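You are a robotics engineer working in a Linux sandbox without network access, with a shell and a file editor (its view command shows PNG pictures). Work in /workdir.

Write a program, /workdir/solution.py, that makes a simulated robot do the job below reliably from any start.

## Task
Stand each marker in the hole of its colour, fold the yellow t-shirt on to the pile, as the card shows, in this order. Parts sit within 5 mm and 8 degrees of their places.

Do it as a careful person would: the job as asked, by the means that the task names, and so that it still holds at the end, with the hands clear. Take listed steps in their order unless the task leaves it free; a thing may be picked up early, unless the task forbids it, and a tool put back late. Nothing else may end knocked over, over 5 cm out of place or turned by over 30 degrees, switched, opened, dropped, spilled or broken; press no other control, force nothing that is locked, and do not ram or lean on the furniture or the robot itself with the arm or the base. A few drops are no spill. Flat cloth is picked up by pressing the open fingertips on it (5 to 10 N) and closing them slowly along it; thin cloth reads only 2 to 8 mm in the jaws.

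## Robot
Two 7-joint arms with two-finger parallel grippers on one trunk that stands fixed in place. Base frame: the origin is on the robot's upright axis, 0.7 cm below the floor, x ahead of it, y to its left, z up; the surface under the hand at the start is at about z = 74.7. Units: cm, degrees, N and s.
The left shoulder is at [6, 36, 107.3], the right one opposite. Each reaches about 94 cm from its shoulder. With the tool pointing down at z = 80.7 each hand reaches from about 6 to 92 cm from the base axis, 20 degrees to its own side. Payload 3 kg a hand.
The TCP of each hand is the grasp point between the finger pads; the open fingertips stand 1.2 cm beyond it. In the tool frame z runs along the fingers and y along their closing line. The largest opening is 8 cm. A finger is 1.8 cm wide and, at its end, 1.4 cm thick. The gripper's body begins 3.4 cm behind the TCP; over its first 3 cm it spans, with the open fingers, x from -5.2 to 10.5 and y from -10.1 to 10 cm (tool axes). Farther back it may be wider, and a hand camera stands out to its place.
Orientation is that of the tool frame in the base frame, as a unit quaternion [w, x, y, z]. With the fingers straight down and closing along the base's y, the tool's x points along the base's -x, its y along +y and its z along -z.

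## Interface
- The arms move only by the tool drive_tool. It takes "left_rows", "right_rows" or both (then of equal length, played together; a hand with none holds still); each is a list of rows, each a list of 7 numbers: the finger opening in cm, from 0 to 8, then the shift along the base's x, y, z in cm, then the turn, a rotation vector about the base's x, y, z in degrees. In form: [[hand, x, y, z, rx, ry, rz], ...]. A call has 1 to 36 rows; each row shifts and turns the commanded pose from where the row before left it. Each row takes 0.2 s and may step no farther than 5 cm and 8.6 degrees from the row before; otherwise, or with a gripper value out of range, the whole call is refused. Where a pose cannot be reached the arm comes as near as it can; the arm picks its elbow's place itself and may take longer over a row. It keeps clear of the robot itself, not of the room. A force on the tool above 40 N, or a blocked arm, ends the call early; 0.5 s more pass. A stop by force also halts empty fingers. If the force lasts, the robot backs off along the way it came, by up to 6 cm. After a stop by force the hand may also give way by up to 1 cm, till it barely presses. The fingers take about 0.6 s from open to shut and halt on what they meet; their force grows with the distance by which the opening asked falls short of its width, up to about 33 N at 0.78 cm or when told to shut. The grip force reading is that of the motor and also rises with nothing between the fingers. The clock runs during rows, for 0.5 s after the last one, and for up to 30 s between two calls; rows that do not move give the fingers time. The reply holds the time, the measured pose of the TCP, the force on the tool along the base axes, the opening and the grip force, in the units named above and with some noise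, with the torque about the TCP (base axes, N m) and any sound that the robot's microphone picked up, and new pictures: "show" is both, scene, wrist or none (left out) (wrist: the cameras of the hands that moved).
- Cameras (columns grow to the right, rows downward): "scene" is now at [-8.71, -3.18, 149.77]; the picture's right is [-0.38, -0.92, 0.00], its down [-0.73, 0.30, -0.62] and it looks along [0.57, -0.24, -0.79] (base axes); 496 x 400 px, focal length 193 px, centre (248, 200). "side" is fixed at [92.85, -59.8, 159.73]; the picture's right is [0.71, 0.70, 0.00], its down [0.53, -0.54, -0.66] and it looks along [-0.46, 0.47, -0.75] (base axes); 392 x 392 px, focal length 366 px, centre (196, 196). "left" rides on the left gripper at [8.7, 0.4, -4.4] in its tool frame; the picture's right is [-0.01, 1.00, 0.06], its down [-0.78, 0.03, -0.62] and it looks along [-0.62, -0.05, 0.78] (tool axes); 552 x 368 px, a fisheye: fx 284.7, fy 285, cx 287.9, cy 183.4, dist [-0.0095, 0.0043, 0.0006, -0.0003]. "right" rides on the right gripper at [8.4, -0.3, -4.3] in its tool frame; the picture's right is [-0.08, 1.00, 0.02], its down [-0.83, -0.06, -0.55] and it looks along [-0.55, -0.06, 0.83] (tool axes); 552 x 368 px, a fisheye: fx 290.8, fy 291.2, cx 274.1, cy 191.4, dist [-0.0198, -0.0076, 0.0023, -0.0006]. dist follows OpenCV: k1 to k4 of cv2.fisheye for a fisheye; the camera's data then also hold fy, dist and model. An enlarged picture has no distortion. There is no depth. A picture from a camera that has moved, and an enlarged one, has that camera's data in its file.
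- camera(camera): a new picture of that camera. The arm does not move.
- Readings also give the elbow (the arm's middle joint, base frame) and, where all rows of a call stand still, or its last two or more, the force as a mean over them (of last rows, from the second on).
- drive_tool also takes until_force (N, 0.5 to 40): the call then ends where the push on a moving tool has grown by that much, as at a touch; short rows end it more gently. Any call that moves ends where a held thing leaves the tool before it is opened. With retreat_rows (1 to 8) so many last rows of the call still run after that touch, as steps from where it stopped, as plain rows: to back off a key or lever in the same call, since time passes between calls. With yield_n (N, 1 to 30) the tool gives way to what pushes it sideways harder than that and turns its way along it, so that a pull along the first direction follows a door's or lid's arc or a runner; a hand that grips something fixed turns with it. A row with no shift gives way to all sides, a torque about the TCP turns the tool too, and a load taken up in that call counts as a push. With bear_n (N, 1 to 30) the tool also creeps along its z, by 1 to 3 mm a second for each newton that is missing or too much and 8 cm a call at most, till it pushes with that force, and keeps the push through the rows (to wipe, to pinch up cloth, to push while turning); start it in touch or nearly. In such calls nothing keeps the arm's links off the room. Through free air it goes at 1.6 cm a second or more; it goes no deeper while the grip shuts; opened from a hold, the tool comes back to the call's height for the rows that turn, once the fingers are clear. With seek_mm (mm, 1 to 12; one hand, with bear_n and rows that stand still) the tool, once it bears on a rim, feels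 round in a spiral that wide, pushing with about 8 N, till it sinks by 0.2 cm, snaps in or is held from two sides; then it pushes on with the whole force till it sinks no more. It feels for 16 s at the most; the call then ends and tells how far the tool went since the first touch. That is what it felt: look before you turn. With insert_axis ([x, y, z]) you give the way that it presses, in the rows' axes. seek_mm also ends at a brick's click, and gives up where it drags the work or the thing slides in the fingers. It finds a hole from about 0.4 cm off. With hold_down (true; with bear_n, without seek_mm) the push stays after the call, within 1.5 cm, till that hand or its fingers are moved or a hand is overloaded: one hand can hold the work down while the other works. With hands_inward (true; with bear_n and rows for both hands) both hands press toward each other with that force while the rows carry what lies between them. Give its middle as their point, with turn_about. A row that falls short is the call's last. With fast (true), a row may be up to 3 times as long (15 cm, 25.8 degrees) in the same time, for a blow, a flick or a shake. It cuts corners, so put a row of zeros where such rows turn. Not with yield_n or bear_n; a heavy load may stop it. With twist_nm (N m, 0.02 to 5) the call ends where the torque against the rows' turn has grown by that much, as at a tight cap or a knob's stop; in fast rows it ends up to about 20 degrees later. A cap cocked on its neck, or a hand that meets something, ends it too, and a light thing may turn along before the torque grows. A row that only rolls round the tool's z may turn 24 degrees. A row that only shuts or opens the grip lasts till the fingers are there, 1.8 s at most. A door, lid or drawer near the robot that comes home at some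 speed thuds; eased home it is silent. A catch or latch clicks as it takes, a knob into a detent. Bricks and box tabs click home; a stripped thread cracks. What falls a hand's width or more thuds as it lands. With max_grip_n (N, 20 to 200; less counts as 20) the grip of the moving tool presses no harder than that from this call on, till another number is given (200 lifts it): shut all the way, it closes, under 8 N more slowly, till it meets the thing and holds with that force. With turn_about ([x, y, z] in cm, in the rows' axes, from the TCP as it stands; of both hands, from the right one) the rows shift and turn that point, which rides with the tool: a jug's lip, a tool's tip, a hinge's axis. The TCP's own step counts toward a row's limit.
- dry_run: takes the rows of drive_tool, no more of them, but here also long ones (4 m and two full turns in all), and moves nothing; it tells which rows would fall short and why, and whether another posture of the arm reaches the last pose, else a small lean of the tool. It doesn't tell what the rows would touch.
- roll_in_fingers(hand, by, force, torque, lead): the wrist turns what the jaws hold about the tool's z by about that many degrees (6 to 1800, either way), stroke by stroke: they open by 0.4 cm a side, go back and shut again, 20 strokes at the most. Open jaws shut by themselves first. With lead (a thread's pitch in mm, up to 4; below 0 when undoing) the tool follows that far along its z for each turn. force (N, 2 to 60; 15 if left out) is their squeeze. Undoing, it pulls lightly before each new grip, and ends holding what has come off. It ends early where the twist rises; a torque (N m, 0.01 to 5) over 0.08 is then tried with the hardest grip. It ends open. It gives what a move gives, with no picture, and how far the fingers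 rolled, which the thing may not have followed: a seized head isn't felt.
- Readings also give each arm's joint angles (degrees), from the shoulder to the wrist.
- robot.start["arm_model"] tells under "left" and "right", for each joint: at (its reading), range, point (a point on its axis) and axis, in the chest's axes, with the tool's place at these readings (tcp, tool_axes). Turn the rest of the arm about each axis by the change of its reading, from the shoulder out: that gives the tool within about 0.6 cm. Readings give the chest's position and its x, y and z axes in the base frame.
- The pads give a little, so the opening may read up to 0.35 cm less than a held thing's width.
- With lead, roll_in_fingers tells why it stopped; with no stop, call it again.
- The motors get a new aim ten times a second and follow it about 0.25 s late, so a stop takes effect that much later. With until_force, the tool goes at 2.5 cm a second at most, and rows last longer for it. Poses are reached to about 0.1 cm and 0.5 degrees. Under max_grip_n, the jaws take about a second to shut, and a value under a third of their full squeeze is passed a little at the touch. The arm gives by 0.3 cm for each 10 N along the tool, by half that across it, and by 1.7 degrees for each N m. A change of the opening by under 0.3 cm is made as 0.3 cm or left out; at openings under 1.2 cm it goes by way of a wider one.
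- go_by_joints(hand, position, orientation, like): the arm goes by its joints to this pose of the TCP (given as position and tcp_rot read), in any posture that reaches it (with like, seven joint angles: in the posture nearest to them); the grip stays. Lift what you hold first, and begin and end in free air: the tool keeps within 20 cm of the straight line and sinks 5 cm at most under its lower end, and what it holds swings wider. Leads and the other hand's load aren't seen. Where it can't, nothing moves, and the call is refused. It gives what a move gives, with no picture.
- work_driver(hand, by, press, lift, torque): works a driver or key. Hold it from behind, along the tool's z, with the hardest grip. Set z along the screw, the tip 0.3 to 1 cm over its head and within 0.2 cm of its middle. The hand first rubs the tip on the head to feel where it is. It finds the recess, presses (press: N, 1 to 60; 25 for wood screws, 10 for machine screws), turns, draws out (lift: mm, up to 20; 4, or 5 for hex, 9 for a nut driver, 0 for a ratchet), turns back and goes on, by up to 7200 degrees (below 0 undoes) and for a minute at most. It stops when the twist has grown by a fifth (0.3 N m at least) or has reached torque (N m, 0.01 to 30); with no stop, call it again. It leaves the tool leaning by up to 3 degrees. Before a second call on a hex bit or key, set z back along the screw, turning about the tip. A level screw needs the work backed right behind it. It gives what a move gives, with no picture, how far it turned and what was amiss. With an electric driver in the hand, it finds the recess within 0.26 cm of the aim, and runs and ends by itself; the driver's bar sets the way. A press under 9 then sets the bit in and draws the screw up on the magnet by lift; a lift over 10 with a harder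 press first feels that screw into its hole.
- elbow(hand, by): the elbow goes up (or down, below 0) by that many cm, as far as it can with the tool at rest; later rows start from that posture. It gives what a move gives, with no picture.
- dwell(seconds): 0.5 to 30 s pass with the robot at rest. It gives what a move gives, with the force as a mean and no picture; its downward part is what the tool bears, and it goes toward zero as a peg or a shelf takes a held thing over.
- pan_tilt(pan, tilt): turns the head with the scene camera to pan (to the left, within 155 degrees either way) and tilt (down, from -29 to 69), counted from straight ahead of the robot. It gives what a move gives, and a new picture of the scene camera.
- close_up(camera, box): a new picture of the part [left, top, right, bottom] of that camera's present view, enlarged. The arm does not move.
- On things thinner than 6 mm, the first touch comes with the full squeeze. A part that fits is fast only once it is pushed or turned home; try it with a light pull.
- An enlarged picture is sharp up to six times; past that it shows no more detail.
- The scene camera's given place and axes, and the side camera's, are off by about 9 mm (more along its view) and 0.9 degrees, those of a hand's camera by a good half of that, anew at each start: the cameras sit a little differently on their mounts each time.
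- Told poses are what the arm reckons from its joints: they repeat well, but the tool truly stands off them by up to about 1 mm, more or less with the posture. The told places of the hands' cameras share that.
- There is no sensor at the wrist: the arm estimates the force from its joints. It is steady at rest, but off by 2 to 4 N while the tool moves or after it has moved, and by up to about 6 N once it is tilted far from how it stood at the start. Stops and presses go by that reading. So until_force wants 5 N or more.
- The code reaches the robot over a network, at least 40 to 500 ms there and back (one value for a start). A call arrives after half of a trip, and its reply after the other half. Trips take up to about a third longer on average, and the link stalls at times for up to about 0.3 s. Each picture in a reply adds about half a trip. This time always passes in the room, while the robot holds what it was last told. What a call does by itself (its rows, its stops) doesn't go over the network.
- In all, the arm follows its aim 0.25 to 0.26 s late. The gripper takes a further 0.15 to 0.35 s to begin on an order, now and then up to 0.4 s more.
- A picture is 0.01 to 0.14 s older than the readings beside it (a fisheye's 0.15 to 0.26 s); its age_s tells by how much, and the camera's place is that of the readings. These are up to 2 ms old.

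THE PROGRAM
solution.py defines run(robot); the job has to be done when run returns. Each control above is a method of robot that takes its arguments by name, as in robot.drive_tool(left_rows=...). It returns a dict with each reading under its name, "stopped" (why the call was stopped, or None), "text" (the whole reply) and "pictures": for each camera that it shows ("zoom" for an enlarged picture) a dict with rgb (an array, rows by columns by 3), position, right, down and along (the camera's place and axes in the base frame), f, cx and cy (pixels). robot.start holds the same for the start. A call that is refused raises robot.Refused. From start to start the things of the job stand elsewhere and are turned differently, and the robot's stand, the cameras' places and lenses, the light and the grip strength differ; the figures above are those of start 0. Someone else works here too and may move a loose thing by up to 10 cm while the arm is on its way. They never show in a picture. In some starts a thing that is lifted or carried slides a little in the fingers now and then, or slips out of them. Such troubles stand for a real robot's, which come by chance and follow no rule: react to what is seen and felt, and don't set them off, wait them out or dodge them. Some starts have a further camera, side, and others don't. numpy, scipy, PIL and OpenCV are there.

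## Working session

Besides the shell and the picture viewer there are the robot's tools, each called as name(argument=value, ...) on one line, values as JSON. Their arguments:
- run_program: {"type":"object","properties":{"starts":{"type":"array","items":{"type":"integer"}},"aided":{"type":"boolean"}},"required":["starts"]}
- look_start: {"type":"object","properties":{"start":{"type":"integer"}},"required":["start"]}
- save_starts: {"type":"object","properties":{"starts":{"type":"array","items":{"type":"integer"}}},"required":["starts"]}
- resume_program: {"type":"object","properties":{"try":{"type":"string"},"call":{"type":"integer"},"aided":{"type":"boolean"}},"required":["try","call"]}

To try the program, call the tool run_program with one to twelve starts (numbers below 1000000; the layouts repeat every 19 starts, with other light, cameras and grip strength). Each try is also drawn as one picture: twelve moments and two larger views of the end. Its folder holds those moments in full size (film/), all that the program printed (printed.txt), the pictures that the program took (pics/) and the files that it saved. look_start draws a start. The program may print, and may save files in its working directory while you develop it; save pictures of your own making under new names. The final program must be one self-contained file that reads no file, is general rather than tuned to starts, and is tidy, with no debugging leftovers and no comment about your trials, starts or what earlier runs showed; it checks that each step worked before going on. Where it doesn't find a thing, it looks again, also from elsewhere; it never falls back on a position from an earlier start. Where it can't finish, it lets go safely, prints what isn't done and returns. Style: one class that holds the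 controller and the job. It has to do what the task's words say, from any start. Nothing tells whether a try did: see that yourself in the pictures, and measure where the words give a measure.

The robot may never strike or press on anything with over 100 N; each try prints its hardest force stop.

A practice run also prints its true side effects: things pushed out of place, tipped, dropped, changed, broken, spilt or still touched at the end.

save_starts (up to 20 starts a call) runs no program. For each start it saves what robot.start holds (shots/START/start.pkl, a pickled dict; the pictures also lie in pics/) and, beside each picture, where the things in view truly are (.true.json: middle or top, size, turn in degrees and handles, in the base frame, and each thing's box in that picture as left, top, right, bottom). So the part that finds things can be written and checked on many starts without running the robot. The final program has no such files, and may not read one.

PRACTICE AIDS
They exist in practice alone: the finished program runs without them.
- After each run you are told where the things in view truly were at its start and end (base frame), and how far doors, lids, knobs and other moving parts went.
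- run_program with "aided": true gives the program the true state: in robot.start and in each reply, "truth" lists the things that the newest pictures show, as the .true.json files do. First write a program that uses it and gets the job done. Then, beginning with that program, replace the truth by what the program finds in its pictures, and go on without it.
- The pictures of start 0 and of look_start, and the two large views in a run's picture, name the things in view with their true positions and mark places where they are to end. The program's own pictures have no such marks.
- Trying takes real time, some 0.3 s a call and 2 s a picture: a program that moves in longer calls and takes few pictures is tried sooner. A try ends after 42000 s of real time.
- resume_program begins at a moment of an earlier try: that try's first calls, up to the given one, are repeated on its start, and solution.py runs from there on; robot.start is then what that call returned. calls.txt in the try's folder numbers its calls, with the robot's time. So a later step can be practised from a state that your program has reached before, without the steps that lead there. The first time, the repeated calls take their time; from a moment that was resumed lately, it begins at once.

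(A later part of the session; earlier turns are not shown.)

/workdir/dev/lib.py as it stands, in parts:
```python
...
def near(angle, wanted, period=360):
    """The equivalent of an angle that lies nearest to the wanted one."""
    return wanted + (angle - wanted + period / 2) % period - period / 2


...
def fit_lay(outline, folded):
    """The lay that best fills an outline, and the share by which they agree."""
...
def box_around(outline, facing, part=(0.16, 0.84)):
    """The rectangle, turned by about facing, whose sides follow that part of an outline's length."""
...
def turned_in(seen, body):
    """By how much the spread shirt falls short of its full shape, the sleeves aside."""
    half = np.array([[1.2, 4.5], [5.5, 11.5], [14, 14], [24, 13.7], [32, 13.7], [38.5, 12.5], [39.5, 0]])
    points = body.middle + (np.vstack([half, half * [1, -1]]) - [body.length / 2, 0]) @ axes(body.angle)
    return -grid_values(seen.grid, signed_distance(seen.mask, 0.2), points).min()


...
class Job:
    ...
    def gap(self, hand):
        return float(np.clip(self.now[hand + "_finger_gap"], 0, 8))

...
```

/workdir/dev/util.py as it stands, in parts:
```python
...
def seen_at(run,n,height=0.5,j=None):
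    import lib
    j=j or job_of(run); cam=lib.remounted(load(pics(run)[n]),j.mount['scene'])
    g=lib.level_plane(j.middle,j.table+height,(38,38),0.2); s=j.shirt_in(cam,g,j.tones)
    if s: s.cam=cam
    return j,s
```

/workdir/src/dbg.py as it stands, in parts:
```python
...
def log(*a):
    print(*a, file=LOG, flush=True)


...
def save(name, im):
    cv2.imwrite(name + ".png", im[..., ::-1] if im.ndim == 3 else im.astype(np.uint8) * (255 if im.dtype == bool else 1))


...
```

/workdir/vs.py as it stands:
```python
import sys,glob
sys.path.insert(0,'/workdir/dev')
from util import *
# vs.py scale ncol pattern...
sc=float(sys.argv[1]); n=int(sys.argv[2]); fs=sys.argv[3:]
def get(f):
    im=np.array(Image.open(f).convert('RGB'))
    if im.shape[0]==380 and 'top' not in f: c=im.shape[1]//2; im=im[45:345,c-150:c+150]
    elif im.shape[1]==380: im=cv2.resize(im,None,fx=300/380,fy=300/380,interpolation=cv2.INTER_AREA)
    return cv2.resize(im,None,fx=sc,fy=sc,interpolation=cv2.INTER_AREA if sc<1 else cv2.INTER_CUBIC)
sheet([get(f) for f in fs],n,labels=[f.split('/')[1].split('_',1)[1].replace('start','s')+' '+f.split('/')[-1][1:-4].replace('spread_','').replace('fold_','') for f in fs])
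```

run_program(starts=[69,70,71,72,73,74,75,76,77,78,79,80], aided=true)

```text
start 69: the program ran to its end; ended at 282 s after 96 calls; force stops 0; side effects: none; picture: runs/030_start69/film.png
truly, at the start (base frame, cm): fabric marker middle [51.1, -47.6, 75.1], turned -178.0 degrees; fabric marker middle [55.5, -46.5, 75.1], turned -176.0 degrees; fabric marker middle [47.4, -50.3, 75.1], turned 177.0 degrees; yellow t-shirt middle [44.9, -10.2, 77.4], its own corners (two of the hem, then the upper outer ends) [[37.8, -13.0, 74.0], [44.4, -14.9, 74.0], [54.9, -10.4, 74.1], [34.9, -10.0, 73.9]], the middle of its top edge [42.0, -11.2, 74.1], 18% lying open; marker board middle [55.4, -46.9, 74.1], turned -69.0 degrees; marker stand middle [64.2, -43.6, 76.6], turned -69.0 degrees; folded t-shirt middle [58.4, 20.8, 77.4]; folded t-shirt middle [58.6, 21.2, 75.4]
truly, at the end (base frame, cm): fabric marker middle [51.1, -47.6, 75.1], turned -178.0 degrees; fabric marker middle [55.5, -46.5, 75.1], turned -176.0 degrees; fabric marker middle [47.4, -50.3, 75.1], turned 177.0 degrees; yellow t-shirt middle [58.1, 20.4, 79.8], its own corners (two of the hem, then the upper outer ends) [[66.9, 27.7, 79.6], [66.6, 19.4, 79.7], [61.0, 15.9, 79.1], [60.4, 24.5, 80.2]], the middle of its top edge [68.2, 23.5, 78.9], 26% lying open

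start 70: the program ran to its end; ended at 384 s after 128 calls; force stops 0; side effects: none; picture: runs/030_start70/film.png
truly, at the start (base frame, cm): fabric marker middle [43.6, -36.3, 74.6], turned -7.0 degrees; fabric marker middle [49.8, -38.3, 74.6], turned 167.0 degrees; fabric marker middle [39.1, -37.1, 74.6], turned -22.0 degrees; yellow t-shirt middle [44.5, 3.3, 76.5], its own corners (two of the hem, then the upper outer ends) [[36.7, 2.2, 73.4], [43.8, 3.7, 73.4], [50.1, -6.2, 73.4], [38.5, 10.5, 73.4]], the middle of its top edge [53.0, 1.7, 73.8], 20% lying open; marker stand middle [58.0, -37.6, 75.9], turned -95.0 degrees; marker board middle [48.9, -36.9, 73.6], turned -95.0 degrees; tea towel middle [69.1, -77.4, 75.0], its own corners [[57.8, -82.4, 73.4], [66.3, -77.0, 73.4], [77.3, -83.1, 73.4], [65.7, -67.3, 73.4]], 24% lying open
truly, at the end (base frame, cm): fabric marker middle [43.6, -36.3, 74.6], turned -7.0 degrees; fabric marker middle [49.8, -38.3, 74.6], turned 167.0 degrees; fabric marker middle [39.1, -37.1, 74.6], turned -22.0 degrees; yellow t-shirt middle [48.4, 38.9, 79.4], its own corners (two of the hem, then the upper outer ends) [[53.4, 43.5, 78.3], [55.6, 40.9, 78.5], [51.5, 40.5, 80.0], [56.4, 38.5, 79.8]], the middle of its top edge [57.6, 45.3, 78.2], 25% lying open

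start 71: the program ran to its end; ended at 236 s after 78 calls; force stops 0; side effects: none; picture: runs/030_start71/film.png
truly, at the start (base frame, cm): fabric marker middle [45.3, -37.0, 76.1], turned -179.0 degrees; fabric marker middle [49.8, -36.5, 76.1], turned 6.0 degrees; fabric marker middle [40.8, -37.8, 76.1], turned 179.0 degrees; yellow t-shirt middle [41.4, 2.9, 77.5], its own corners (two of the hem, then the upper outer ends) [[36.9, -0.1, 74.8], [38.4, 3.1, 77.6], [49.1, -1.4, 74.8], [37.8, 11.5, 74.8]], the middle of its top edge [52.1, 3.6, 75.9], 21% lying open; marker board middle [49.7, -36.7, 75.0], turned -92.0 degrees; marker stand middle [59.0, -37.0, 77.5], turned -92.0 degrees; folding card middle [88.8, 6.2, 87.9], turned -82.0 degrees
truly, at the end (base frame, cm): fabric marker middle [45.3, -37.0, 76.1], turned -179.0 degrees; fabric marker middle [49.4, -36.7, 76.1], turned 3.0 degrees; fabric marker middle [40.8, -37.8, 76.1], turned 179.0 degrees; yellow t-shirt middle [44.9, 3.7, 76.6], its own corners (two of the hem, then the upper outer ends) [[51.1, 2.6, 76.2], [49.1, -10.1, 74.8], [44.9, -17.2, 75.3], [43.2, 20.0, 75.9]], the middle of its top edge [51.9, 6.0, 74.9], 30% lying open; folded t-shirt middle [39.9, 34.9, 78.2]
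EXC ValueError('time cap')

start 72: the program ran to its end; ended at 432 s after 131 calls; force stops 1, the hardest at 40 N; side effects: none; picture: runs/030_start72/film.png
truly, at the start (base frame, cm): fabric marker middle [49.3, -47.5, 74.3], turned -12.0 degrees; fabric marker middle [54.5, -46.0, 74.3], turned -14.0 degrees; fabric marker middle [44.0, -48.2, 74.3], turned 10.0 degrees; yellow t-shirt middle [54.1, -8.5, 75.7], its own corners (two of the hem, then the upper outer ends) [[59.4, -5.2, 73.2], [53.0, -5.2, 73.2], [43.9, -5.7, 74.9], [57.6, -14.5, 73.2]], the middle of its top edge [43.6, -3.1, 73.9], 19% lying open; folded t-shirt middle [56.5, 18.6, 76.6]; folded t-shirt middle [56.8, 18.9, 74.6]; shirt board middle [56.2, 18.9, 73.4], turned -87.0 degrees; marker board middle [53.9, -47.5, 73.4], turned -83.0 degrees; marker stand middle [63.1, -46.3, 75.6], turned -83.0 degrees
truly, at the end (base frame, cm): fabric marker middle [49.3, -47.5, 74.3], turned -12.0 degrees; fabric marker middle [54.5, -46.0, 74.3], turned -14.0 degrees; fabric marker middle [44.0, -48.2, 74.3], turned 10.0 degrees; yellow t-shirt middle [56.4, 22.2, 79.3], its own corners (two of the hem, then the upper outer ends) [[67.7, 30.8, 76.1], [63.6, 15.8, 78.4], [48.1, 8.8, 77.9], [55.1, 21.8, 81.4]], the middle of its top edge [63.2, 20.7, 80.2], 26% lying open

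start 73: the program ran to its end; ended at 316 s after 105 calls; force stops 0; side effects: none; picture: runs/030_start73/film.png
truly, at the start (base frame, cm): fabric marker middle [50.7, -14.0, 75.5], turned 173.0 degrees; fabric marker middle [54.9, -13.1, 75.5], turned -15.0 degrees; fabric marker middle [45.8, -12.6, 75.5], turned -28.0 degrees; yellow t-shirt middle [45.5, 23.6, 77.2], its own corners (two of the hem, then the upper outer ends) [[56.4, 24.9, 74.4], [49.1, 25.4, 74.3], [46.3, 18.3, 74.3], [42.8, 15.2, 74.3]], the middle of its top edge [37.3, 20.4, 74.3], 23% lying open; marker stand middle [63.5, -13.4, 76.9], turned -92.0 degrees; marker board middle [54.4, -13.2, 74.5], turned -92.0 degrees
truly, at the end (base frame, cm): fabric marker middle [50.7, -14.0, 75.5], turned 173.0 degrees; fabric marker middle [54.9, -13.1, 75.5], turned -15.0 degrees; fabric marker middle [45.8, -12.6, 75.5], turned -28.0 degrees; yellow t-shirt middle [39.9, 27.8, 75.7], its own corners (two of the hem, then the upper outer ends) [[44.0, 53.7, 74.8], [52.3, 34.1, 74.5], [34.9, 7.9, 75.7], [51.4, 27.6, 74.5]], the middle of its top edge [35.4, 10.5, 76.6], 39% lying open
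EXC ValueError('time cap')

start 74: the program ran to its end; ended at 217 s after 79 calls; force stops 0; side effects: none; picture: runs/030_start74/film.png
truly, at the start (base frame, cm): fabric marker middle [48.6, -16.5, 74.6], turned -164.0 degrees; fabric marker middle [53.7, -14.5, 74.6], turned 14.0 degrees; fabric marker middle [43.9, -14.2, 74.6], turned 5.0 degrees; yellow t-shirt middle [53.7, 24.0, 76.4], its own corners (two of the hem, then the upper outer ends) [[61.6, 23.6, 73.4], [54.4, 23.5, 73.4], [49.9, 34.3, 73.4], [58.3, 15.7, 73.4]], the middle of its top edge [45.6, 27.1, 73.8], 20% lying open; marker stand middle [61.5, -16.3, 76.0], turned -95.0 degrees; marker board middle [52.4, -15.6, 73.6], turned -95.0 degrees
truly, at the end (base frame, cm): fabric marker middle [48.6, -16.5, 74.6], turned -164.0 degrees; fabric marker middle [53.7, -14.5, 74.6], turned 14.0 degrees; fabric marker middle [43.9, -14.2, 74.6], turned 5.0 degrees; yellow t-shirt middle [48.7, 20.1, 73.9], its own corners (two of the hem, then the upper outer ends) [[38.3, -4.9, 74.9], [57.8, 15.9, 74.7], [40.0, 44.5, 74.5], [66.8, 6.3, 74.2]], the middle of its top edge [60.4, 31.9, 73.5], 63% lying open
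EXC ValueError('time cap')

start 75: the program ran to its end; ended at 205 s after 74 calls; force stops 0; side effects: none; picture: runs/030_start75/film.png
truly, at the start (base frame, cm): fabric marker middle [43.8, -33.4, 75.2], turned 12.0 degrees; fabric marker middle [47.7, -32.0, 75.2], turned 17.0 degrees; fabric marker middle [37.4, -33.1, 75.2], turned 3.0 degrees; yellow t-shirt middle [45.6, 7.0, 77.1], its own corners (two of the hem, then the upper outer ends) [[53.6, 6.3, 74.0], [43.0, 6.4, 76.2], [38.0, 12.4, 74.4], [50.9, -1.8, 74.0]], the middle of its top edge [37.2, 9.6, 74.1], 20% lying open; marker board middle [46.7, -33.1, 74.2], turned -84.0 degrees; marker stand middle [56.0, -32.1, 76.6], turned -84.0 degrees; folding card middle [90.6, 0.2, 87.1], turned -96.0 degrees
truly, at the end (base frame, cm): fabric marker middle [43.8, -33.4, 75.2], turned 12.0 degrees; fabric marker middle [47.7, -32.0, 75.2], turned 17.0 degrees; fabric marker middle [37.4, -33.1, 75.2], turned 3.0 degrees; yellow t-shirt middle [47.0, 4.4, 74.5], its own corners (two of the hem, then the upper outer ends) [[65.9, -13.1, 74.9], [67.8, 18.5, 74.5], [39.6, 28.8, 74.7], [36.1, -17.7, 75.3]], the middle of its top edge [43.8, 5.6, 74.0], 72% lying open
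EXC ValueError('time cap')

start 76: the program ran to its end; ended at 462 s after 139 calls; force stops 0; side effects: none; picture: runs/030_start76/film.png
truly, at the start (base frame, cm): fabric marker middle [45.6, -42.6, 76.0], turned 12.0 degrees; fabric marker middle [52.1, -41.7, 76.0], turned 11.0 degrees; fabric marker middle [40.9, -42.6, 76.0], turned -3.0 degrees; yellow t-shirt middle [49.7, -5.0, 77.5], its own corners (two of the hem, then the upper outer ends) [[56.0, -6.2, 75.8], [54.6, 0.5, 74.8], [40.3, 3.1, 75.0], [59.5, -2.9, 74.8]], the middle of its top edge [50.0, -6.4, 74.9], 21% lying open; marker board middle [50.4, -41.3, 75.0], turned -82.0 degrees; marker stand middle [58.6, -40.1, 77.4], turned -82.0 degrees; folding card middle [87.5, -1.7, 87.9], turned -84.0 degrees; folded t-shirt middle [45.6, 27.9, 78.2]; folded t-shirt middle [46.0, 28.1, 76.3]; shirt board middle [45.5, 28.3, 75.0], turned -110.0 degrees
truly, at the end (base frame, cm): fabric marker middle [45.6, -42.6, 76.0], turned 12.0 degrees; fabric marker middle [52.1, -41.7, 76.0], turned 11.0 degrees; fabric marker middle [40.9, -42.6, 76.0], turned -3.0 degrees; yellow t-shirt middle [43.9, 28.0, 80.7], its own corners (two of the hem, then the upper outer ends) [[50.3, 24.8, 79.5], [47.1, 20.0, 79.0], [47.3, 22.7, 80.6], [40.4, 37.6, 80.2]], the middle of its top edge [55.2, 22.7, 79.4], 26% lying open

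start 77: the program ran to its end; ended at 358 s after 99 calls; force stops 1, the hardest at 41 N; side effects: none; picture: runs/030_start77/film.png
truly, at the start (base frame, cm): fabric marker middle [43.0, -49.9, 75.1], turned 23.0 degrees; fabric marker middle [47.5, -49.5, 75.1], turned 10.0 degrees; fabric marker middle [37.3, -51.4, 75.1], turned 26.0 degrees; yellow t-shirt middle [49.2, -9.8, 76.8], its own corners (two of the hem, then the upper outer ends) [[42.9, -15.3, 73.9], [47.8, -16.2, 74.6], [52.6, -17.2, 73.8], [41.6, -9.6, 73.8]], the middle of its top edge [54.4, -10.2, 73.9], 18% lying open; folded t-shirt middle [46.8, 17.9, 77.3]; folded t-shirt middle [46.9, 18.3, 75.3]; shirt board middle [46.5, 18.1, 74.0], turned -61.0 degrees; marker board middle [47.2, -50.6, 74.0], turned -84.0 degrees; marker stand middle [56.5, -49.7, 76.6], turned -84.0 degrees; folding card middle [87.4, -11.8, 87.0], turned -93.0 degrees
truly, at the end (base frame, cm): fabric marker middle [43.0, -50.1, 75.1], turned 20.0 degrees; fabric marker middle [47.6, -49.5, 75.1], turned 10.0 degrees; fabric marker middle [37.3, -51.5, 75.1], turned 26.0 degrees; yellow t-shirt middle [42.6, -18.9, 74.4], its own corners (two of the hem, then the upper outer ends) [[49.2, -24.1, 75.2], [34.4, -44.8, 75.6], [63.9, -28.2, 74.3], [31.2, -0.6, 76.8]], the middle of its top edge [53.2, -4.9, 73.9], 69% lying open
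EXC ValueError('time cap')

start 78: the program ran to its end; ended at 356 s after 112 calls; force stops 0; side effects: none; picture: runs/030_start78/film.png
truly, at the start (base frame, cm): fabric marker middle [45.7, -29.2, 74.9], turned 14.0 degrees; fabric marker middle [52.2, -28.8, 74.9], turned 16.0 degrees; fabric marker middle [41.4, -31.5, 74.9], turned 16.0 degrees; yellow t-shirt middle [44.4, 10.6, 76.8], its own corners (two of the hem, then the upper outer ends) [[36.6, 9.6, 73.7], [43.7, 11.0, 73.7], [49.9, 1.0, 73.7], [38.5, 17.9, 73.7]], the middle of its top edge [52.9, 8.8, 74.1], 20% lying open; marker board middle [50.0, -28.6, 73.9], turned -79.0 degrees; marker stand middle [58.3, -27.0, 76.3], turned -79.0 degrees; folded t-shirt middle [49.8, 36.8, 77.1]
truly, at the end (base frame, cm): fabric marker middle [45.7, -29.2, 74.9], turned 14.0 degrees; fabric marker middle [52.2, -28.8, 74.9], turned 16.0 degrees; fabric marker middle [41.4, -31.5, 74.9], turned 16.0 degrees; yellow t-shirt middle [49.8, 35.5, 79.8], its own corners (two of the hem, then the upper outer ends) [[59.0, 37.8, 79.0], [58.7, 34.3, 79.0], [50.5, 32.7, 78.8], [52.0, 32.4, 80.9]], the middle of its top edge [59.6, 35.7, 78.4], 24% lying open

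start 79: the program ran to its end; ended at 273 s after 82 calls; force stops 0; side effects: none; picture: runs/030_start79/film.png
truly, at the start (base frame, cm): fabric marker middle [45.9, -36.7, 74.7], turned 5.0 degrees; fabric marker middle [49.5, -37.4, 74.7], turned 7.0 degrees; fabric marker middle [41.6, -39.3, 74.7], turned 17.0 degrees; yellow t-shirt middle [41.9, 1.1, 76.3], its own corners (two of the hem, then the upper outer ends) [[45.3, 4.5, 73.6], [41.7, -0.1, 74.5], [30.0, 2.7, 73.5], [52.8, -6.1, 73.5]], the middle of its top edge [32.6, -1.7, 73.6], 23% lying open; marker board middle [49.8, -37.2, 73.7], turned -83.0 degrees; marker stand middle [58.1, -36.2, 76.1], turned -83.0 degrees
truly, at the end (base frame, cm): fabric marker middle [45.9, -36.7, 74.7], turned 5.0 degrees; fabric marker middle [49.5, -37.4, 74.7], turned 7.0 degrees; fabric marker middle [41.6, -39.3, 74.7], turned 17.0 degrees; yellow t-shirt middle [43.0, 0.5, 74.6], its own corners (two of the hem, then the upper outer ends) [[46.7, 22.3, 75.3], [61.7, -3.7, 74.6], [38.1, -26.4, 74.2], [40.9, 20.5, 73.5]], the middle of its top edge [45.7, -3.6, 73.6], 49% lying open
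EXC ValueError('time cap')

start 80: the program ran to its end; ended at 233 s after 75 calls; force stops 0; side effects: none; picture: runs/030_start80/film.png
truly, at the start (base frame, cm): fabric marker middle [40.5, -39.8, 75.3], turned 140.0 degrees; fabric marker middle [45.9, -40.7, 75.3], turned -45.0 degrees; fabric marker middle [35.7, -38.4, 75.3], turned -23.0 degrees; yellow t-shirt middle [42.4, -0.4, 76.9], its own corners (two of the hem, then the upper outer ends) [[33.9, -0.6, 74.9], [39.2, -4.7, 74.1], [51.3, -8.7, 74.1], [35.7, 1.5, 74.1]], the middle of its top edge [48.1, -0.7, 74.7], 20% lying open; marker board middle [44.9, -40.6, 74.3], turned -96.0 degrees; marker stand middle [53.6, -41.6, 76.6], turned -96.0 degrees; folding card middle [88.3, -5.4, 87.3], turned -89.0 degrees
truly, at the end (base frame, cm): fabric marker middle [40.5, -39.8, 75.3], turned 140.0 degrees; fabric marker middle [45.9, -40.7, 75.3], turned -45.0 degrees; fabric marker middle [35.7, -38.4, 75.3], turned -23.0 degrees; yellow t-shirt middle [45.6, 4.3, 75.5], its own corners (two of the hem, then the upper outer ends) [[56.3, -11.3, 74.2], [53.4, -7.5, 75.5], [38.6, 23.1, 77.3], [39.8, -8.1, 74.6]], the middle of its top edge [40.0, 16.4, 74.1], 39% lying open
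EXC ValueError('time cap')
```

```bash
cd /workdir; cat vr.py vb.py tx.sh lg.sh ml.sh; for s in 69 70 71 72 73 74 75 76 77 78 79 80; do echo -n "$s: "; ls runs/030_start$s/v*.png | wc -l; done | tr '\n' ' '; python3 vr.py 130 14 0 runs/030_start{71,73,74,75,77,79,80}
```

```text
# vr.py size ncol first run... : one row per run
import sys; sys.path.insert(0,'/workdir/dev')
from util import *
S,n,f0=int(sys.argv[1]),int(sys.argv[2]),int(sys.argv[3]); ims=[];L=[]
for r in sys.argv[4:]:
    al=[f for f in sorted(glob.glob(r+'/v*.png'),key=lambda f:int(f.split('/v')[-1].split('_')[0])) if 'top' not in f][f0:f0+n]
    for f in al:
        im=np.array(Image.open(f).convert('RGB'))
        if im.shape[0]==380: c=im.shape[1]//2; im=im[45:345,c-150:c+150]
        ims.append(cv2.resize(im,(S,S),interpolation=cv2.INTER_AREA)); L.append(r.split('start')[1]+' '+f.split('/v')[-1][:-4].replace('spread_',''))
    ims+=[np.zeros((S,S,3),np.uint8)]*(n-len(al)); L+=['']*(n-len(al))
sheet(ims,n,labels=L)
# vb.py res ncol run... : the folding stages in the body's frame
import sys; sys.path.insert(0,'/workdir/dev')
from util import *; from lib import *; import re
res=float(sys.argv[1]); ims=[];L=[]; per=int(sys.argv[2])
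for r in sys.argv[3:]:
    j=job_of(r); P=pics(r); n=0; seen=[]; body=None; want=False
    for l in open(r+'/log.txt'):
        if l[0]=='#': n=int(l.split()[0][1:])
        elif l.startswith('seen'):
            tag=l.split()[1]; t=eval(l[l.index('{'):]) if '{' in l else None
            if tag.startswith('spread'): seen=[]; want=True
            seen.append((n,tag,t))
        elif l.startswith('box') and want: body=[float(x) for x in re.findall(r'-?[0-9.]+',l)]; want=False
    if not body: continue
    for k,(n,tag,t) in enumerate((seen+[(0,0,0)]*9)[:per]):
        g=level_plane(body[:2],j.table+.8,(25,22 if k<2 else 15),res,body[2])
        if not n: ims.append(np.zeros(g.shape,np.uint8)); continue
        im=sample(remounted(load(P[n]),j.mount['scene']),g); im=np.clip(im*(115/im.mean()),0,255).astype(np.uint8); w=im.shape[1]
        for y in (-9.15,0,9.15): im[::4,int(w/2-y/res)]=(255,0,0)
        for i,c in enumerate(t['own_corners']+[t['neck']] if t else []): cv2.circle(im,grid_pixels(g,np.array(c)).round().astype(int).tolist(),2,[(255,0,0),(255,0,0),(0,0,255),(0,0,255),(0,255,0)][i],-1)
        cv2.putText(im,f"{r.split('start')[1]} {n}",(2,12),0,.42,(255,255,255),1); ims.append(im)
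rows=[np.hstack(ims[i:i+per]) for i in range(0,len(ims),per)]; sheet(rows,max(1,2000//rows[0].shape[1]))
#!/bin/bash
for d in runs/$1_start*; do echo == $d; grep -B1 -E "TEXT|Traceback" $d/log.txt | grep -v -E "^--|Traceback" | sed -E 's/ F\[[^]]*\]//g;s/t=.*drive_tool//;s/out of reach, approached as far as the arm can: row [0-9]*//;s/ \| (left|right) joints allow.*//' | cut -c1-${3:-260} | tail -${2:-8}; done
#!/bin/bash
grep -v -E "close_up|camera " $1/log.txt | sed -E "s/ q\[[^]]*\]//g;s/<<module>//;s/<_run_code//;s/drive_tool //;s/'name': 'yellow t-shirt', 'centre.*'top_z'//" | cut -c1-${2:-210}
#!/bin/bash
grep -E "^#" $1/log.txt | sed -n $2,$3p | grep -v -E "close_up|camera " | sed -E 's/ t=[0-9.]* real=[0-9]*//; s/drive_tool //; s/<<lambda>//;s/<stand_markers//; s/ F\[[^]]*\]//g; s/stopped in row//; s/\((right|left) hand\): the force on the tool//; s/, /,/g' | if [ -z "$4" ]; then sed -E 's/ q\[[^]]*\]//g'; else cat; fi | cut -c1-190
69: 11 70: 14 71: 10 72: 17 73: 13 74: 10 75: 9 76: 19 77: 15 78: 13 79: 11 80: 9 
```

View /workdir/tmp/a.png

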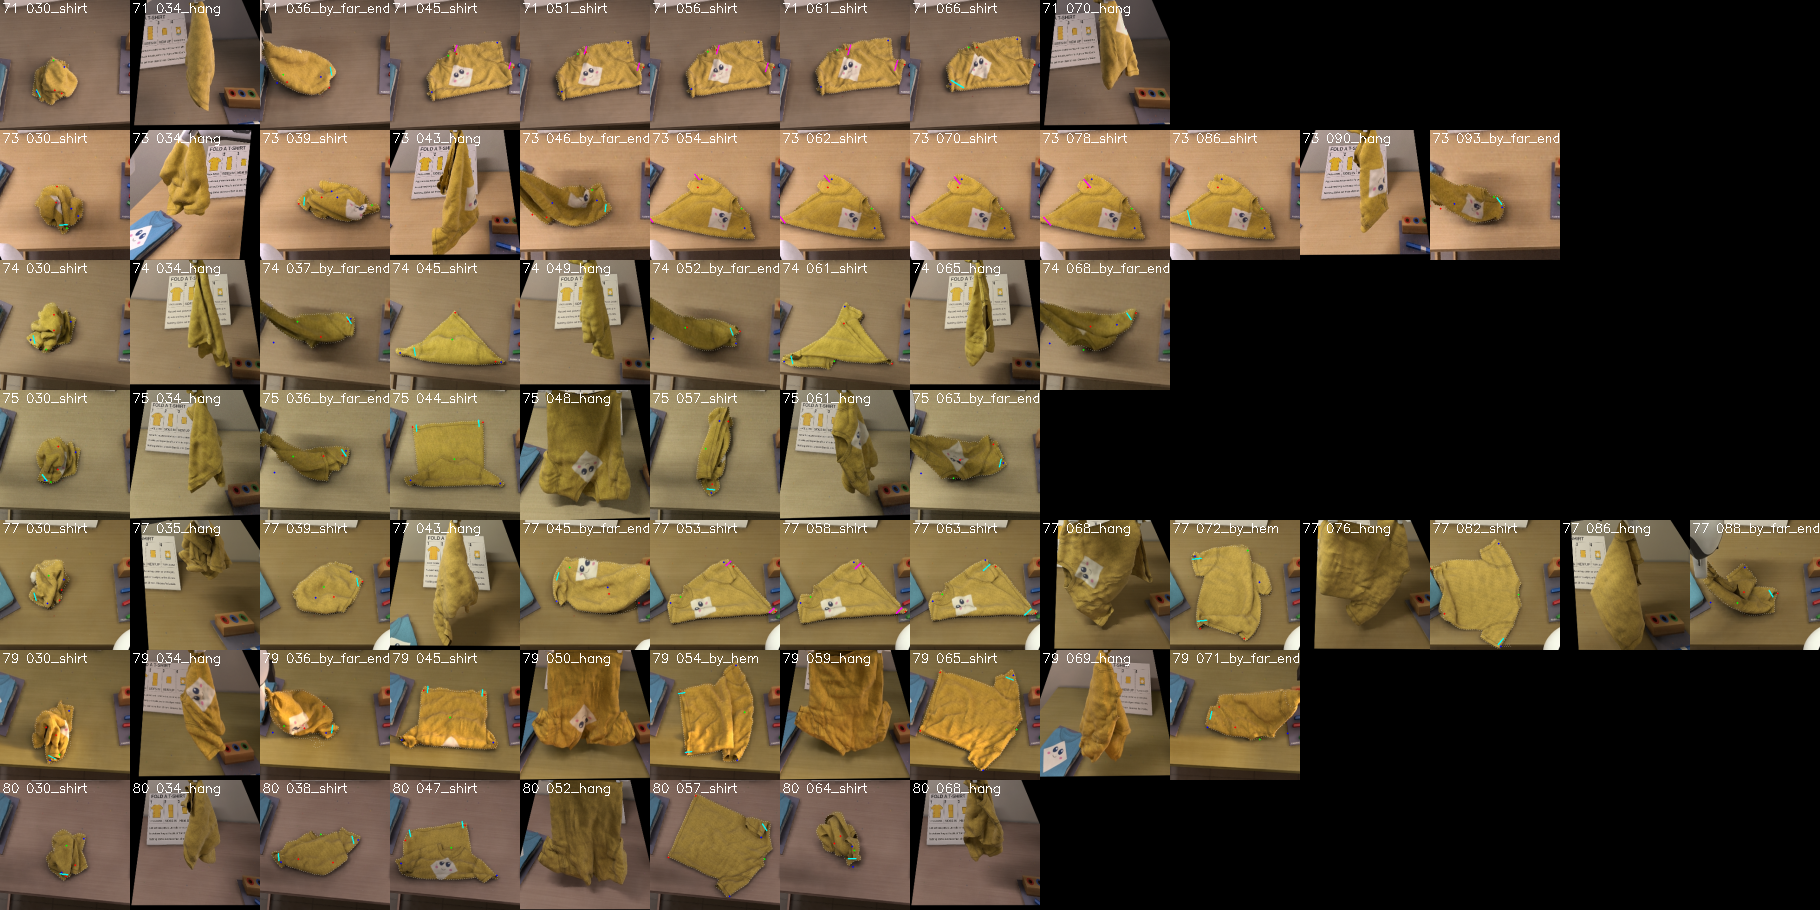

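```bash
cd /workdir; python3 vb.py 0.2 5 runs/030_start{69,70,72,76,78}; cp tmp/a.png tmp/b.png; python3 vs.py 0.66 5 runs/030_start{69,70,72,76,78}/v*top.png; python3 - <<'E'
from PIL import Image
a=Image.open('tmp/a.png');b=Image.open('tmp/b.png');c=Image.new('RGB',(max(a.width,b.width),a.height+b.height));c.paste(b,(0,0));c.paste(a,(0,b.height));c.save('tmp/a.png')
E
./tx.sh 030 3 230; grep -H PUT_DOWN runs/030*/log.txt | grep -v None
```

```text
== runs/030_start69
== runs/030_start70
== runs/030_start71
#75 t=230.0 real=1729 close_up head_picture<head_picture<look_at_shirt 
== runs/030_start72
   TEXT left hand  (row 5: the arm would meet the other arm; short by 1.2 cm and 0.0 degrees)
#109  carry<fold_over<fold_hem_up l[53.07, -6.28, 88.78] gap0.27 q[79, 30, -36, 118, 19, 27, 21] r[64.54, -9.95, 88.99] gap0.27 q[24, 35, -2, 93, 12, 66, -154] 
   TEXT left hand  (row 5: the arm would meet the other arm; short by 1.5 cm and 0.0 degrees)
== runs/030_start73
#83  travel<pinch<pinch l[40.46, 47.95, 80.88] gap4.68 q[7, 8, -22, 161, 16, 12, -80] r[57.2, 27.89, 86.5] gap4.71 q[42, 78, 20, 26, 0, 74, -84] 
   TEXT right hand  (row 1: the arm is stretched; short by 2.3 cm and 0.0 degrees)
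#102 t=307.2 real=1754 close_up head_picture<head_picture<look_at_shirt 
== runs/030_start74
#76 t=209.7 real=1985 close_up head_picture<head_picture<look_at_shirt 
== runs/030_start75
#53  carry<lay_out<spread_by_hem l[34.32, 6.77, 90.46] gap0.2 q[21, -7, 25, 155, 6, 32, 37] r[62.13, 0.11, 86.61] gap0.2 q[65, 42, -37, 98, 32, 51, -161] 
   TEXT left hand  (row 1: the arm would meet the other arm; short by 2.0 cm and 0.0 degrees)
#71 t=198.4 real=1736 close_up head_picture<head_picture<look_at_shirt 
== runs/030_start76
== runs/030_start77
#59  travel<pinch<pinch l[59.02, -23.69, 75.45] gap3.57 q[54, 82, -18, 33, 19, 67, -92] r[38.47, -42.82, 77.15] gap3.57 q[-21, 14, 5, 159, -45, 17, -15] STOP stopped in row 27 (right hand): the force on the tool passed its limit a
   TEXT left joints allow a turn about the tool's z of: [120.0, -210.0]
#96 t=348.9 real=2411 close_up head_picture<head_picture<look_at_shirt 
== runs/030_start78
#76  let_go<fold_over<fold_side l[60.99, 8.01, 89.73] gap3.53 q[164, -81, -93, 82, -81, 118, -91] r[39.84, -6.89, 93.19] gap3.56 q[-46, -18, 79, 146, 64, 54, -38] 
   TEXT left hand  (row 9: joint 1 at its end (1 is at the shoulder); short by 3.6 cm and 0.0 degrees)
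== runs/030_start79
#61  carry<lay_out<spread_by_hem l[30.03, -19.21, 119.24] gap0.24 q[29, 10, 41, 91, -7, 82, 48] r[55.06, -30.56, 119.08] gap0.4 q[16, -12, -9, 114, -2, 78, -152] 
   TEXT left hand  (row 15: the arm would meet the other arm; short by 1.9 cm and 3.0 degrees)
#79 t=264.9 real=2075 close_up head_picture<head_picture<look_at_shirt 
== runs/030_start80
#60  carry<hang_from<spread_by_far_ends r[47.97, 5.55, 128.83] gap0.45 q[164, -30, -94, 74, -30, 102, -27] 
   TEXT right hand  (row 16: joint 1 at its end (1 is at the shoulder); short by 4.1 cm and 0.0 degrees)
#72 t=224.8 real=1768 close_up head_picture<head_picture<look_at_shirt 
runs/030_start72/log.txt:PUT_DOWN the hands could not carry the t-shirt all the way
runs/030_start75/log.txt:PUT_DOWN the hands could not carry the t-shirt all the way
runs/030_start80/log.txt:PUT_DOWN the hands could not carry the t-shirt all the way
```

View /workdir/tmp/a.png

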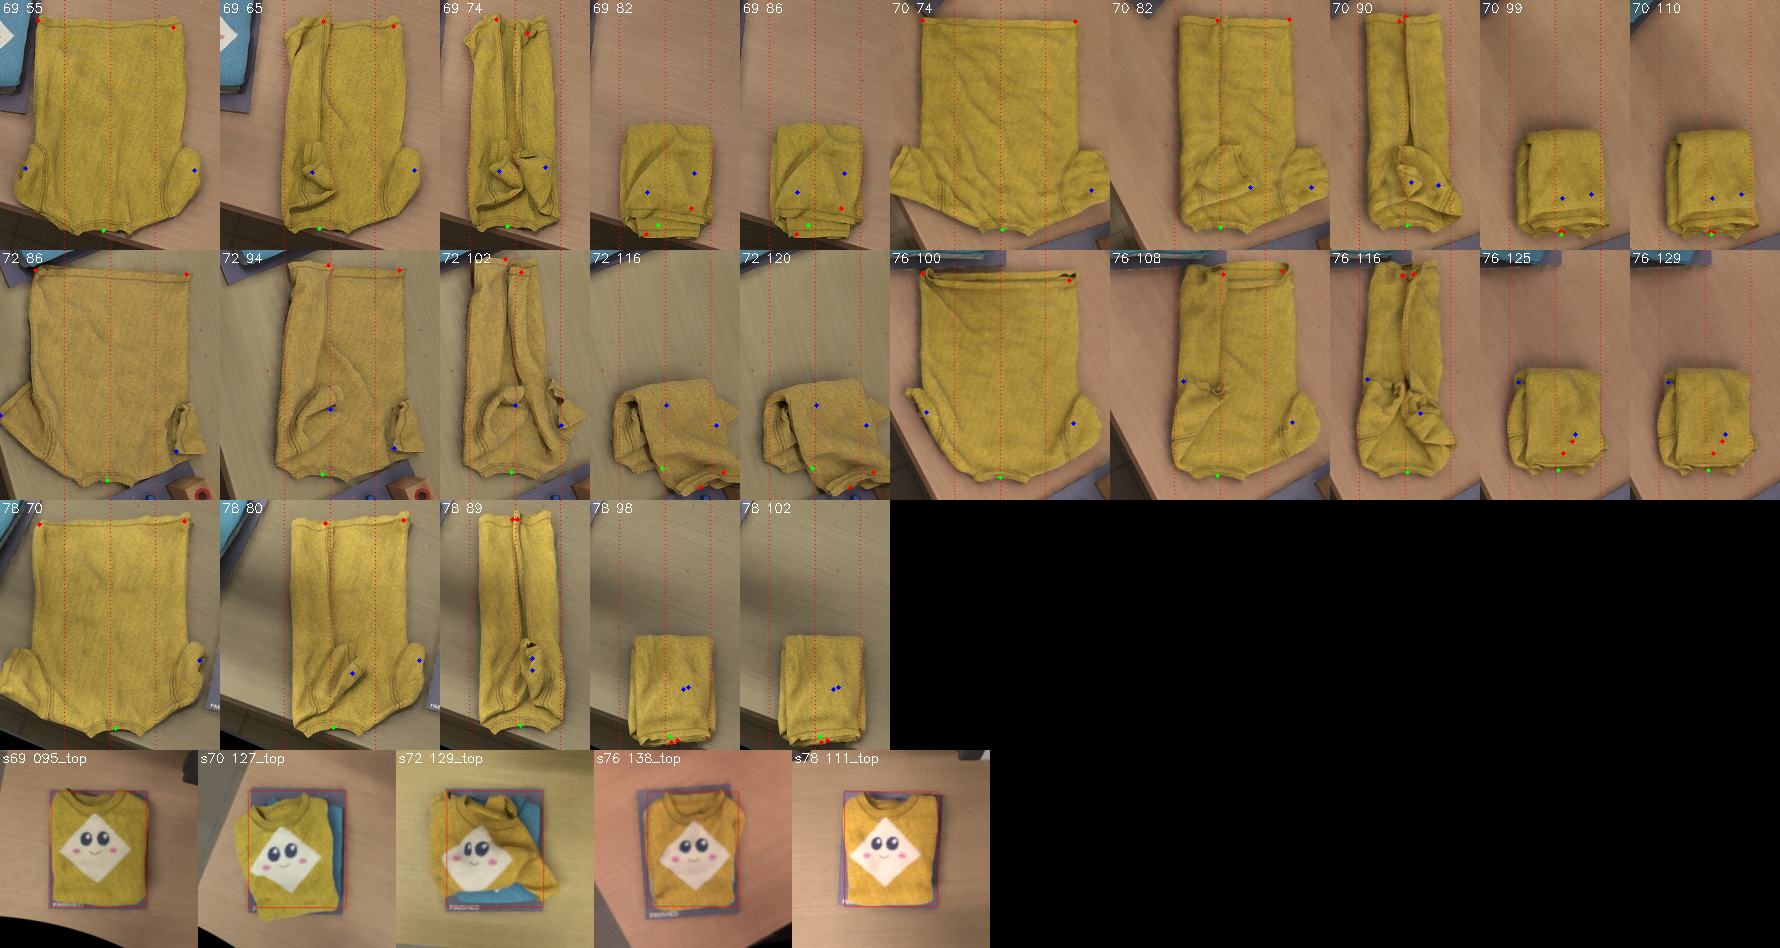

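```bash
cd /workdir; for s in 71 73 77; do echo == $s; grep -E "^(pinch|fit True|hanging)" runs/030_start$s/log.txt | sed 's/array//g; s/  */ /g' | cut -c1-190 | head -9; done; ./ml.sh runs/030_start71 46 50 q;  ./ml.sh runs/030_start77 54 57 q; python3 vs.py 1.0 4 runs/030_start71/v045* runs/030_start73/v054* runs/030_start77/v053* runs/030_start74/v045* runs/030_start79/v065* runs/030_start80/v057* runs/030_start77/v082* runs/030_start74/v061*; grep -h fit runs/030_start74/log.txt runs/030_start79/log.txt runs/030_start80/log.txt
```

```text
== 71
fit True [ 42.09 13.1 -35.61 0.88 89.87 0.06] 0.491
pinch True {'left': ([ 37.02, 10.68, 76.28, -61.26, 0. , 0. , 3.6 ])} [0.64]
hanging False False 45.6 41.3 [26.48 42.08 39.28 3.18]
pinch True {'right': ([47.24, -4.35, 76.28, 99.84, 0. , 0. , 3.6 ])} [0.4]
fit True [ 39.15 -9.78 35.52 0.98 155.53 1.95] 0.92
pinch False {'left': ([ 57.85, -2.08, 76.28, -108.19, 0. , 0. , 3. ]), 'right': ([ 49.78, -26.9 , 85.13, 71.81, 24. , 0. , 3. ])} [8.0, 8.0]
fit True [ 40.18 -9.81 31.6 0.95 158.56 2.76] 0.918
pinch False {'left': ([ 56.9 , -1.76, 76.28, -104.87, 0. , 0. , 3.6 ]), 'right': ([ 49.34, -26.21, 85.13, 75.13, 24. , 0. , 3.6 ])} [7.94, 8.0]
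fit True [ 39.69 -9.29 33.61 0.98 155.23 1.72] 0.915
== 73
fit True [ 53.59 18.9 153.76 0.82 169.77 0.78] 0.529
pinch True {'right': ([38.76, 21.94, 75.71, 3.05, 0. , 0. , 3.6 ])} [0.47]
hanging False False 34.8 28.3 [32.11 30.81 16.41 19.11]
fit True [ 41.13 16.06 -4.75 0.83 178.14 0.47] 0.749
pinch True {'left': ([ 49.63, 30.78, 75.71, -93. , 0. , 0. , 3.6 ])} [0.53]
hanging False False 52.0 63.0 [ 2.11 26.61 45.81 28.91]
pinch True {'right': ([46.49, 11.73, 75.71, 82.73, 0. , 0. , 3.6 ])} [0.43]
fit True [ 37.71 26.69 -61.2 0.99 230.51 2.89] 0.936
pinch False {'left': ([ 41.19, 50.98, 75.71, -49.13, 0. , 0. , 3. ]), 'right': ([ 60.83, 29.53, 75.95, 130.87, -20. , 0. , 3. ])} [7.78, 8.0]
== 77
fit True [ 54.96 -17.8 -173.08 0.85 90.24 0.2 ] 0.454
pinch True {'left': ([ 44.79, -3.95, 75.29, -70.74, 0. , 0. , 3.6 ])} [0.34]
hanging False False 24.0 28.6 [18.29 27.99 27.19 13.09]
fit True [ 54.45 -15.51 -152.55 0.89 184.89 2.35] 0.783
pinch True {'right': ([ 51.43, -32.68, 75.45, 100.43, 12. , 0. , 3.6 ])} [0.24]
hanging False False 40.6 59.0 [27.99 0.89 31.89 48.79]
pinch True {'left': ([ 54.05, -5.18, 75.29, -107.31, 0. , 0. , 3.6 ])} [0.37]
fit True [ 35.8 -19.95 59.39 1.03 125.98 0.92] 0.937
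pinch False {'left': ([ 59.95, -23.92, 75.29, -136.06, 0. , 0. , 3. ]), 'right': ([ 38.41, -43.89, 76.05, 43.94, 12. , 0. , 3. ])} [7.79, 7.79]
#46 travel<pinch<pinch l[57.95,-2.21,76.41] gap3.01 q[164,-73,-116,98,-75,63,-35] r[49.85,-27.05,84.98] gap3.06 q[0,14,17,136,-32,50,-30] 
#47 pinch<pinch<spread_by_hem l[57.95,-2.22,76.38] gap0.22 q[164,-73,-116,98,-75,62,-35] r[49.36,-28.52,81.56] gap0.0 q[0,18,15,137,-36,45,-27] 
#48 let_go<pinch<pinch l[57.85,-2.13,94.57] gap3.52 q[157,-61,-101,100,-62,75,-38] r[49.33,-28.55,94.84] gap3.5 q[-1,0,18,137,-23,59,-40] 
#49 travel<park<let_go l[29.86,48.07,119.73] gap8.01 q[48,-78,-35,140,-37,112,25] r[29.97,-48.0,119.94] gap8.01 q[-22,-54,-3,144,-2,90,-24] 
#50 go_by_joints unwind<park<let_go l[29.99,48.05,120.02] gap8.01 q[-25,-53,-1,144,-1,90,-26] 
#54 travel<pinch<pinch l[59.77,-23.75,80.32] gap2.99 q[53,82,-19,24,20,75,-91] r[38.36,-43.93,78.89] gap2.99 q[-24,10,9,160,-36,20,-25] 
#55 travel<pinch<pinch l[59.68,-23.71,79.22] gap2.99 q[53,83,-19,25,19,74,-92] r[38.54,-43.91,77.18] gap2.99 q[-22,14,5,158,-44,18,-19] 
#56 let_go<pinch<pinch l[59.72,-23.7,93.79] gap3.47 q[58,54,-17,60,16,61,-94] r[38.37,-43.84,93.5] gap3.5 q[-22,-21,12,162,-7,46,-49] 
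#57 travel<park<let_go l[30.0,47.87,120.09] gap7.79 q[28,-66,-29,142,-27,101,10] r[29.94,-48.03,119.85] gap7.79 q[-32,-53,3,144,3,90,-30] 
fit False [ 56.03  26.2  -53.13   0.9    1.44  98.73] 0.262
fit True [  62.     30.   -139.79    0.83  195.22    0.09] 0.52
fit False [ 46.85  19.61 -48.53   0.85   6.92 100.82] 0.491
fit True [ 38.73  22.72  33.66   0.92 140.57  -0.42] 0.795
fit False [ 46.94  21.69 -39.8    0.91   3.01 100.78] 0.527
fit True [ 40.59  23.36 127.04   0.95  56.01   2.86] 0.74
fit False [ 43.83   0.51 -59.88   0.87   4.21  99.68] 0.304
fit True [ 44.61  -7.21 172.89   0.88  89.95  -0.01] 0.566
fit False [ 48.45  -3.53 -98.48   0.88   3.82 101.1 ] 0.724
fit True [ 41.8   -2.37 174.7    1.     1.35   5.91] 0.954
fit False [  50.47   -3.91 -108.76    1.02    0.07   98.16] 0.952
fit False [ 44.82   0.31 146.43   0.9    1.58  98.99] 0.253
fit True [  46.03    6.1  -101.68    0.81  179.94    1.47] 0.499
fit False [  45.59    3.44 -112.73    0.84    7.67   99.7 ] 0.471
fit True [  53.69    5.7  -166.13    0.91  189.95    1.08] 0.8
fit False [ 43.78   7.08 100.46   0.87   5.85 100.74] 0.684
fit True [  36.08    6.18 -171.24    0.99  351.14    3.4 ] 0.942
fit False [  49.13   -4.01 -112.04    1.      1.47   99.84] 0.92
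fit False [52.76  4.09 26.91  0.91 -3.36 99.73] 0.242
fit True [ 54.13  -5.04  40.06   0.83 269.89   0.17] 0.502
```

View /workdir/tmp/a.png

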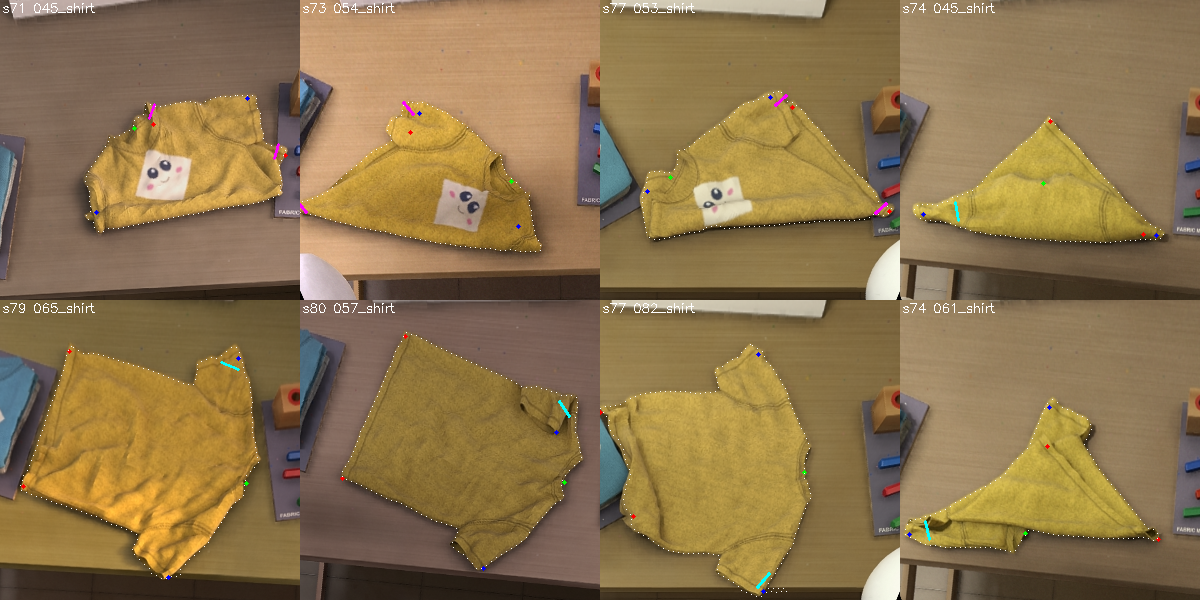

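```bash
cd /workdir/dev; cat > t19.py <<'E'
from util import *; from lib import *; import re
for r in sorted(glob.glob('/workdir/runs/029_*')+glob.glob('/workdir/runs/030_*')):
    last={}
    for l in open(r+'/log.txt'):
        if l[0]!='#': continue
        for h,p,q in re.findall(r' ([lr])(\[[^]]*\]) F\[[^]]*\] gap[-0-9.]* q(\[[^]]*\])',l):
            q=eval(q); p=np.round(eval(p)).astype(int).tolist()
            if abs(q[0])>105 and h in last and abs(last[h][1][0])<=105: print(r[-2:],l.split()[0],l.split()[4][:28],h,last[h],'->',p,q[:3])
            last[h]=(p,q[:3])
for s,n in ((79,65),(80,57),(69,55),(70,74),(72,86),(76,100),(78,70)):
    j,seen=seen_at(f'/workdir/runs/030_start{s}',n); lay,sh=fit_lay(seen.outline,False); b=box_around(seen.outline,near(lay[2]+180,0),(.52,.92)); print(s,round(sh,3),np.round([b.angle,b.length,b.width,turned_in(seen,b)],1))
E
python3 t19.py; cd ..; python3 vr.py 130 14 0 runs/030_start{69,70,72,76,78}
```

```text
57 #79 travel<from_above<top l ([30, 48, 120], [43, -75, -34]) -> [51, 28, 107] [108, -16, -94]
59 #81 travel<park<let_go r ([44, -8, 93], [-81, -3, 110]) -> [30, -48, 120] [-140, 74, 147]
63 #68 travel<park<let_go r ([41, -9, 94], [-72, 33, 103]) -> [30, -48, 120] [-129, 80, 145]
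63 #71 travel<pinch<pinch r ([30, -48, 120], [-26, -53, -1]) -> [40, -9, 76] [-123, -28, 160]
63 #76 carry<lay_out<spread_by_hem r ([58, -3, 120], [-101, -15, 126]) -> [76, 3, 77] [-130, -75, 142]
63 #87 travel<park<let_go r ([41, -2, 94], [-85, -3, 123]) -> [30, -48, 120] [-140, 74, 147]
63 #134 travel<slide_pile<fold_shirt l ([30, 48, 120], [-10, -54, -10]) -> [42, 27, 77] [-115, -29, 131]
67 #65 travel<pinch<pinch l ([30, 48, 120], [25, -66, -28]) -> [54, 17, 76] [147, -45, -136]
67 #81 travel<park<let_go l ([64, 4, 93], [-28, 70, 83]) -> [30, 48, 120] [-139, 74, 146]
69 #58 carry<fold_over<fold_side r ([38, 4, 76], [-80, -44, 137]) -> [43, -9, 78] [-106, -30, 139]
69 #62 travel<park<let_go r ([44, -11, 94], [-95, 6, 121]) -> [30, -48, 120] [-140, 74, 147]
69 #87 travel<pinch<pinch l ([30, 48, 120], [37, -72, -33]) -> [46, -4, 76] [161, -62, -125]
70 #75 travel<pinch<pinch l ([30, 48, 119], [26, -66, -29]) -> [41, 21, 75] [138, -39, -131]
70 #83 travel<pinch<pinch l ([30, 48, 120], [27, -67, -30]) -> [68, 10, 75] [159, -70, -125]
71 #42 carry<lay_out<spread_ends l ([51, 17, 115], [94, -29, -60]) -> [35, 10, 78] [153, -35, -125]
71 #46 travel<pinch<pinch l ([30, 48, 120], [44, -76, -34]) -> [58, -2, 76] [164, -73, -116]
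72 #82 carry<lay_out<spread_by_hem r ([58, -29, 119], [-7, -7, 13]) -> [74, -5, 79] [164, -99, -90]
75 #23 feel_table<survey<run r ([45, -55, 77], [105, -31, -141]) -> [45, -55, 75] [107, -33, -144]
78 #71 travel<pinch<pinch l ([30, 48, 120], [14, -61, -24]) -> [54, 23, 75] [128, -60, -119]
78 #87 travel<park<let_go l ([60, 13, 93], [-44, 30, 64]) -> [30, 48, 120] [-140, 74, 147]
78 #96 travel<park<let_go l ([19, -3, 93], [-40, 28, 112]) -> [30, 48, 120] [-123, 84, 145]
80 #58 travel<pinch<pinch r ([30, -48, 120], [20, -63, -27]) -> [57, -23, 76] [141, -48, -132]
79 0.952 [70.7 43.6 31.1  0.6]
80 0.92 [65.  42.9 31.7  0.4]
69 0.915 [19.6 44.2 29.8 -0.3]
70 0.945 [66.7 43.8 31.5  0.2]
72 0.945 [71.2 44.6 31.8 -0.7]
76 0.908 [67.6 42.7 31.4  0.4]
78 0.938 [23.6 45.3 30.6  0.2]
```

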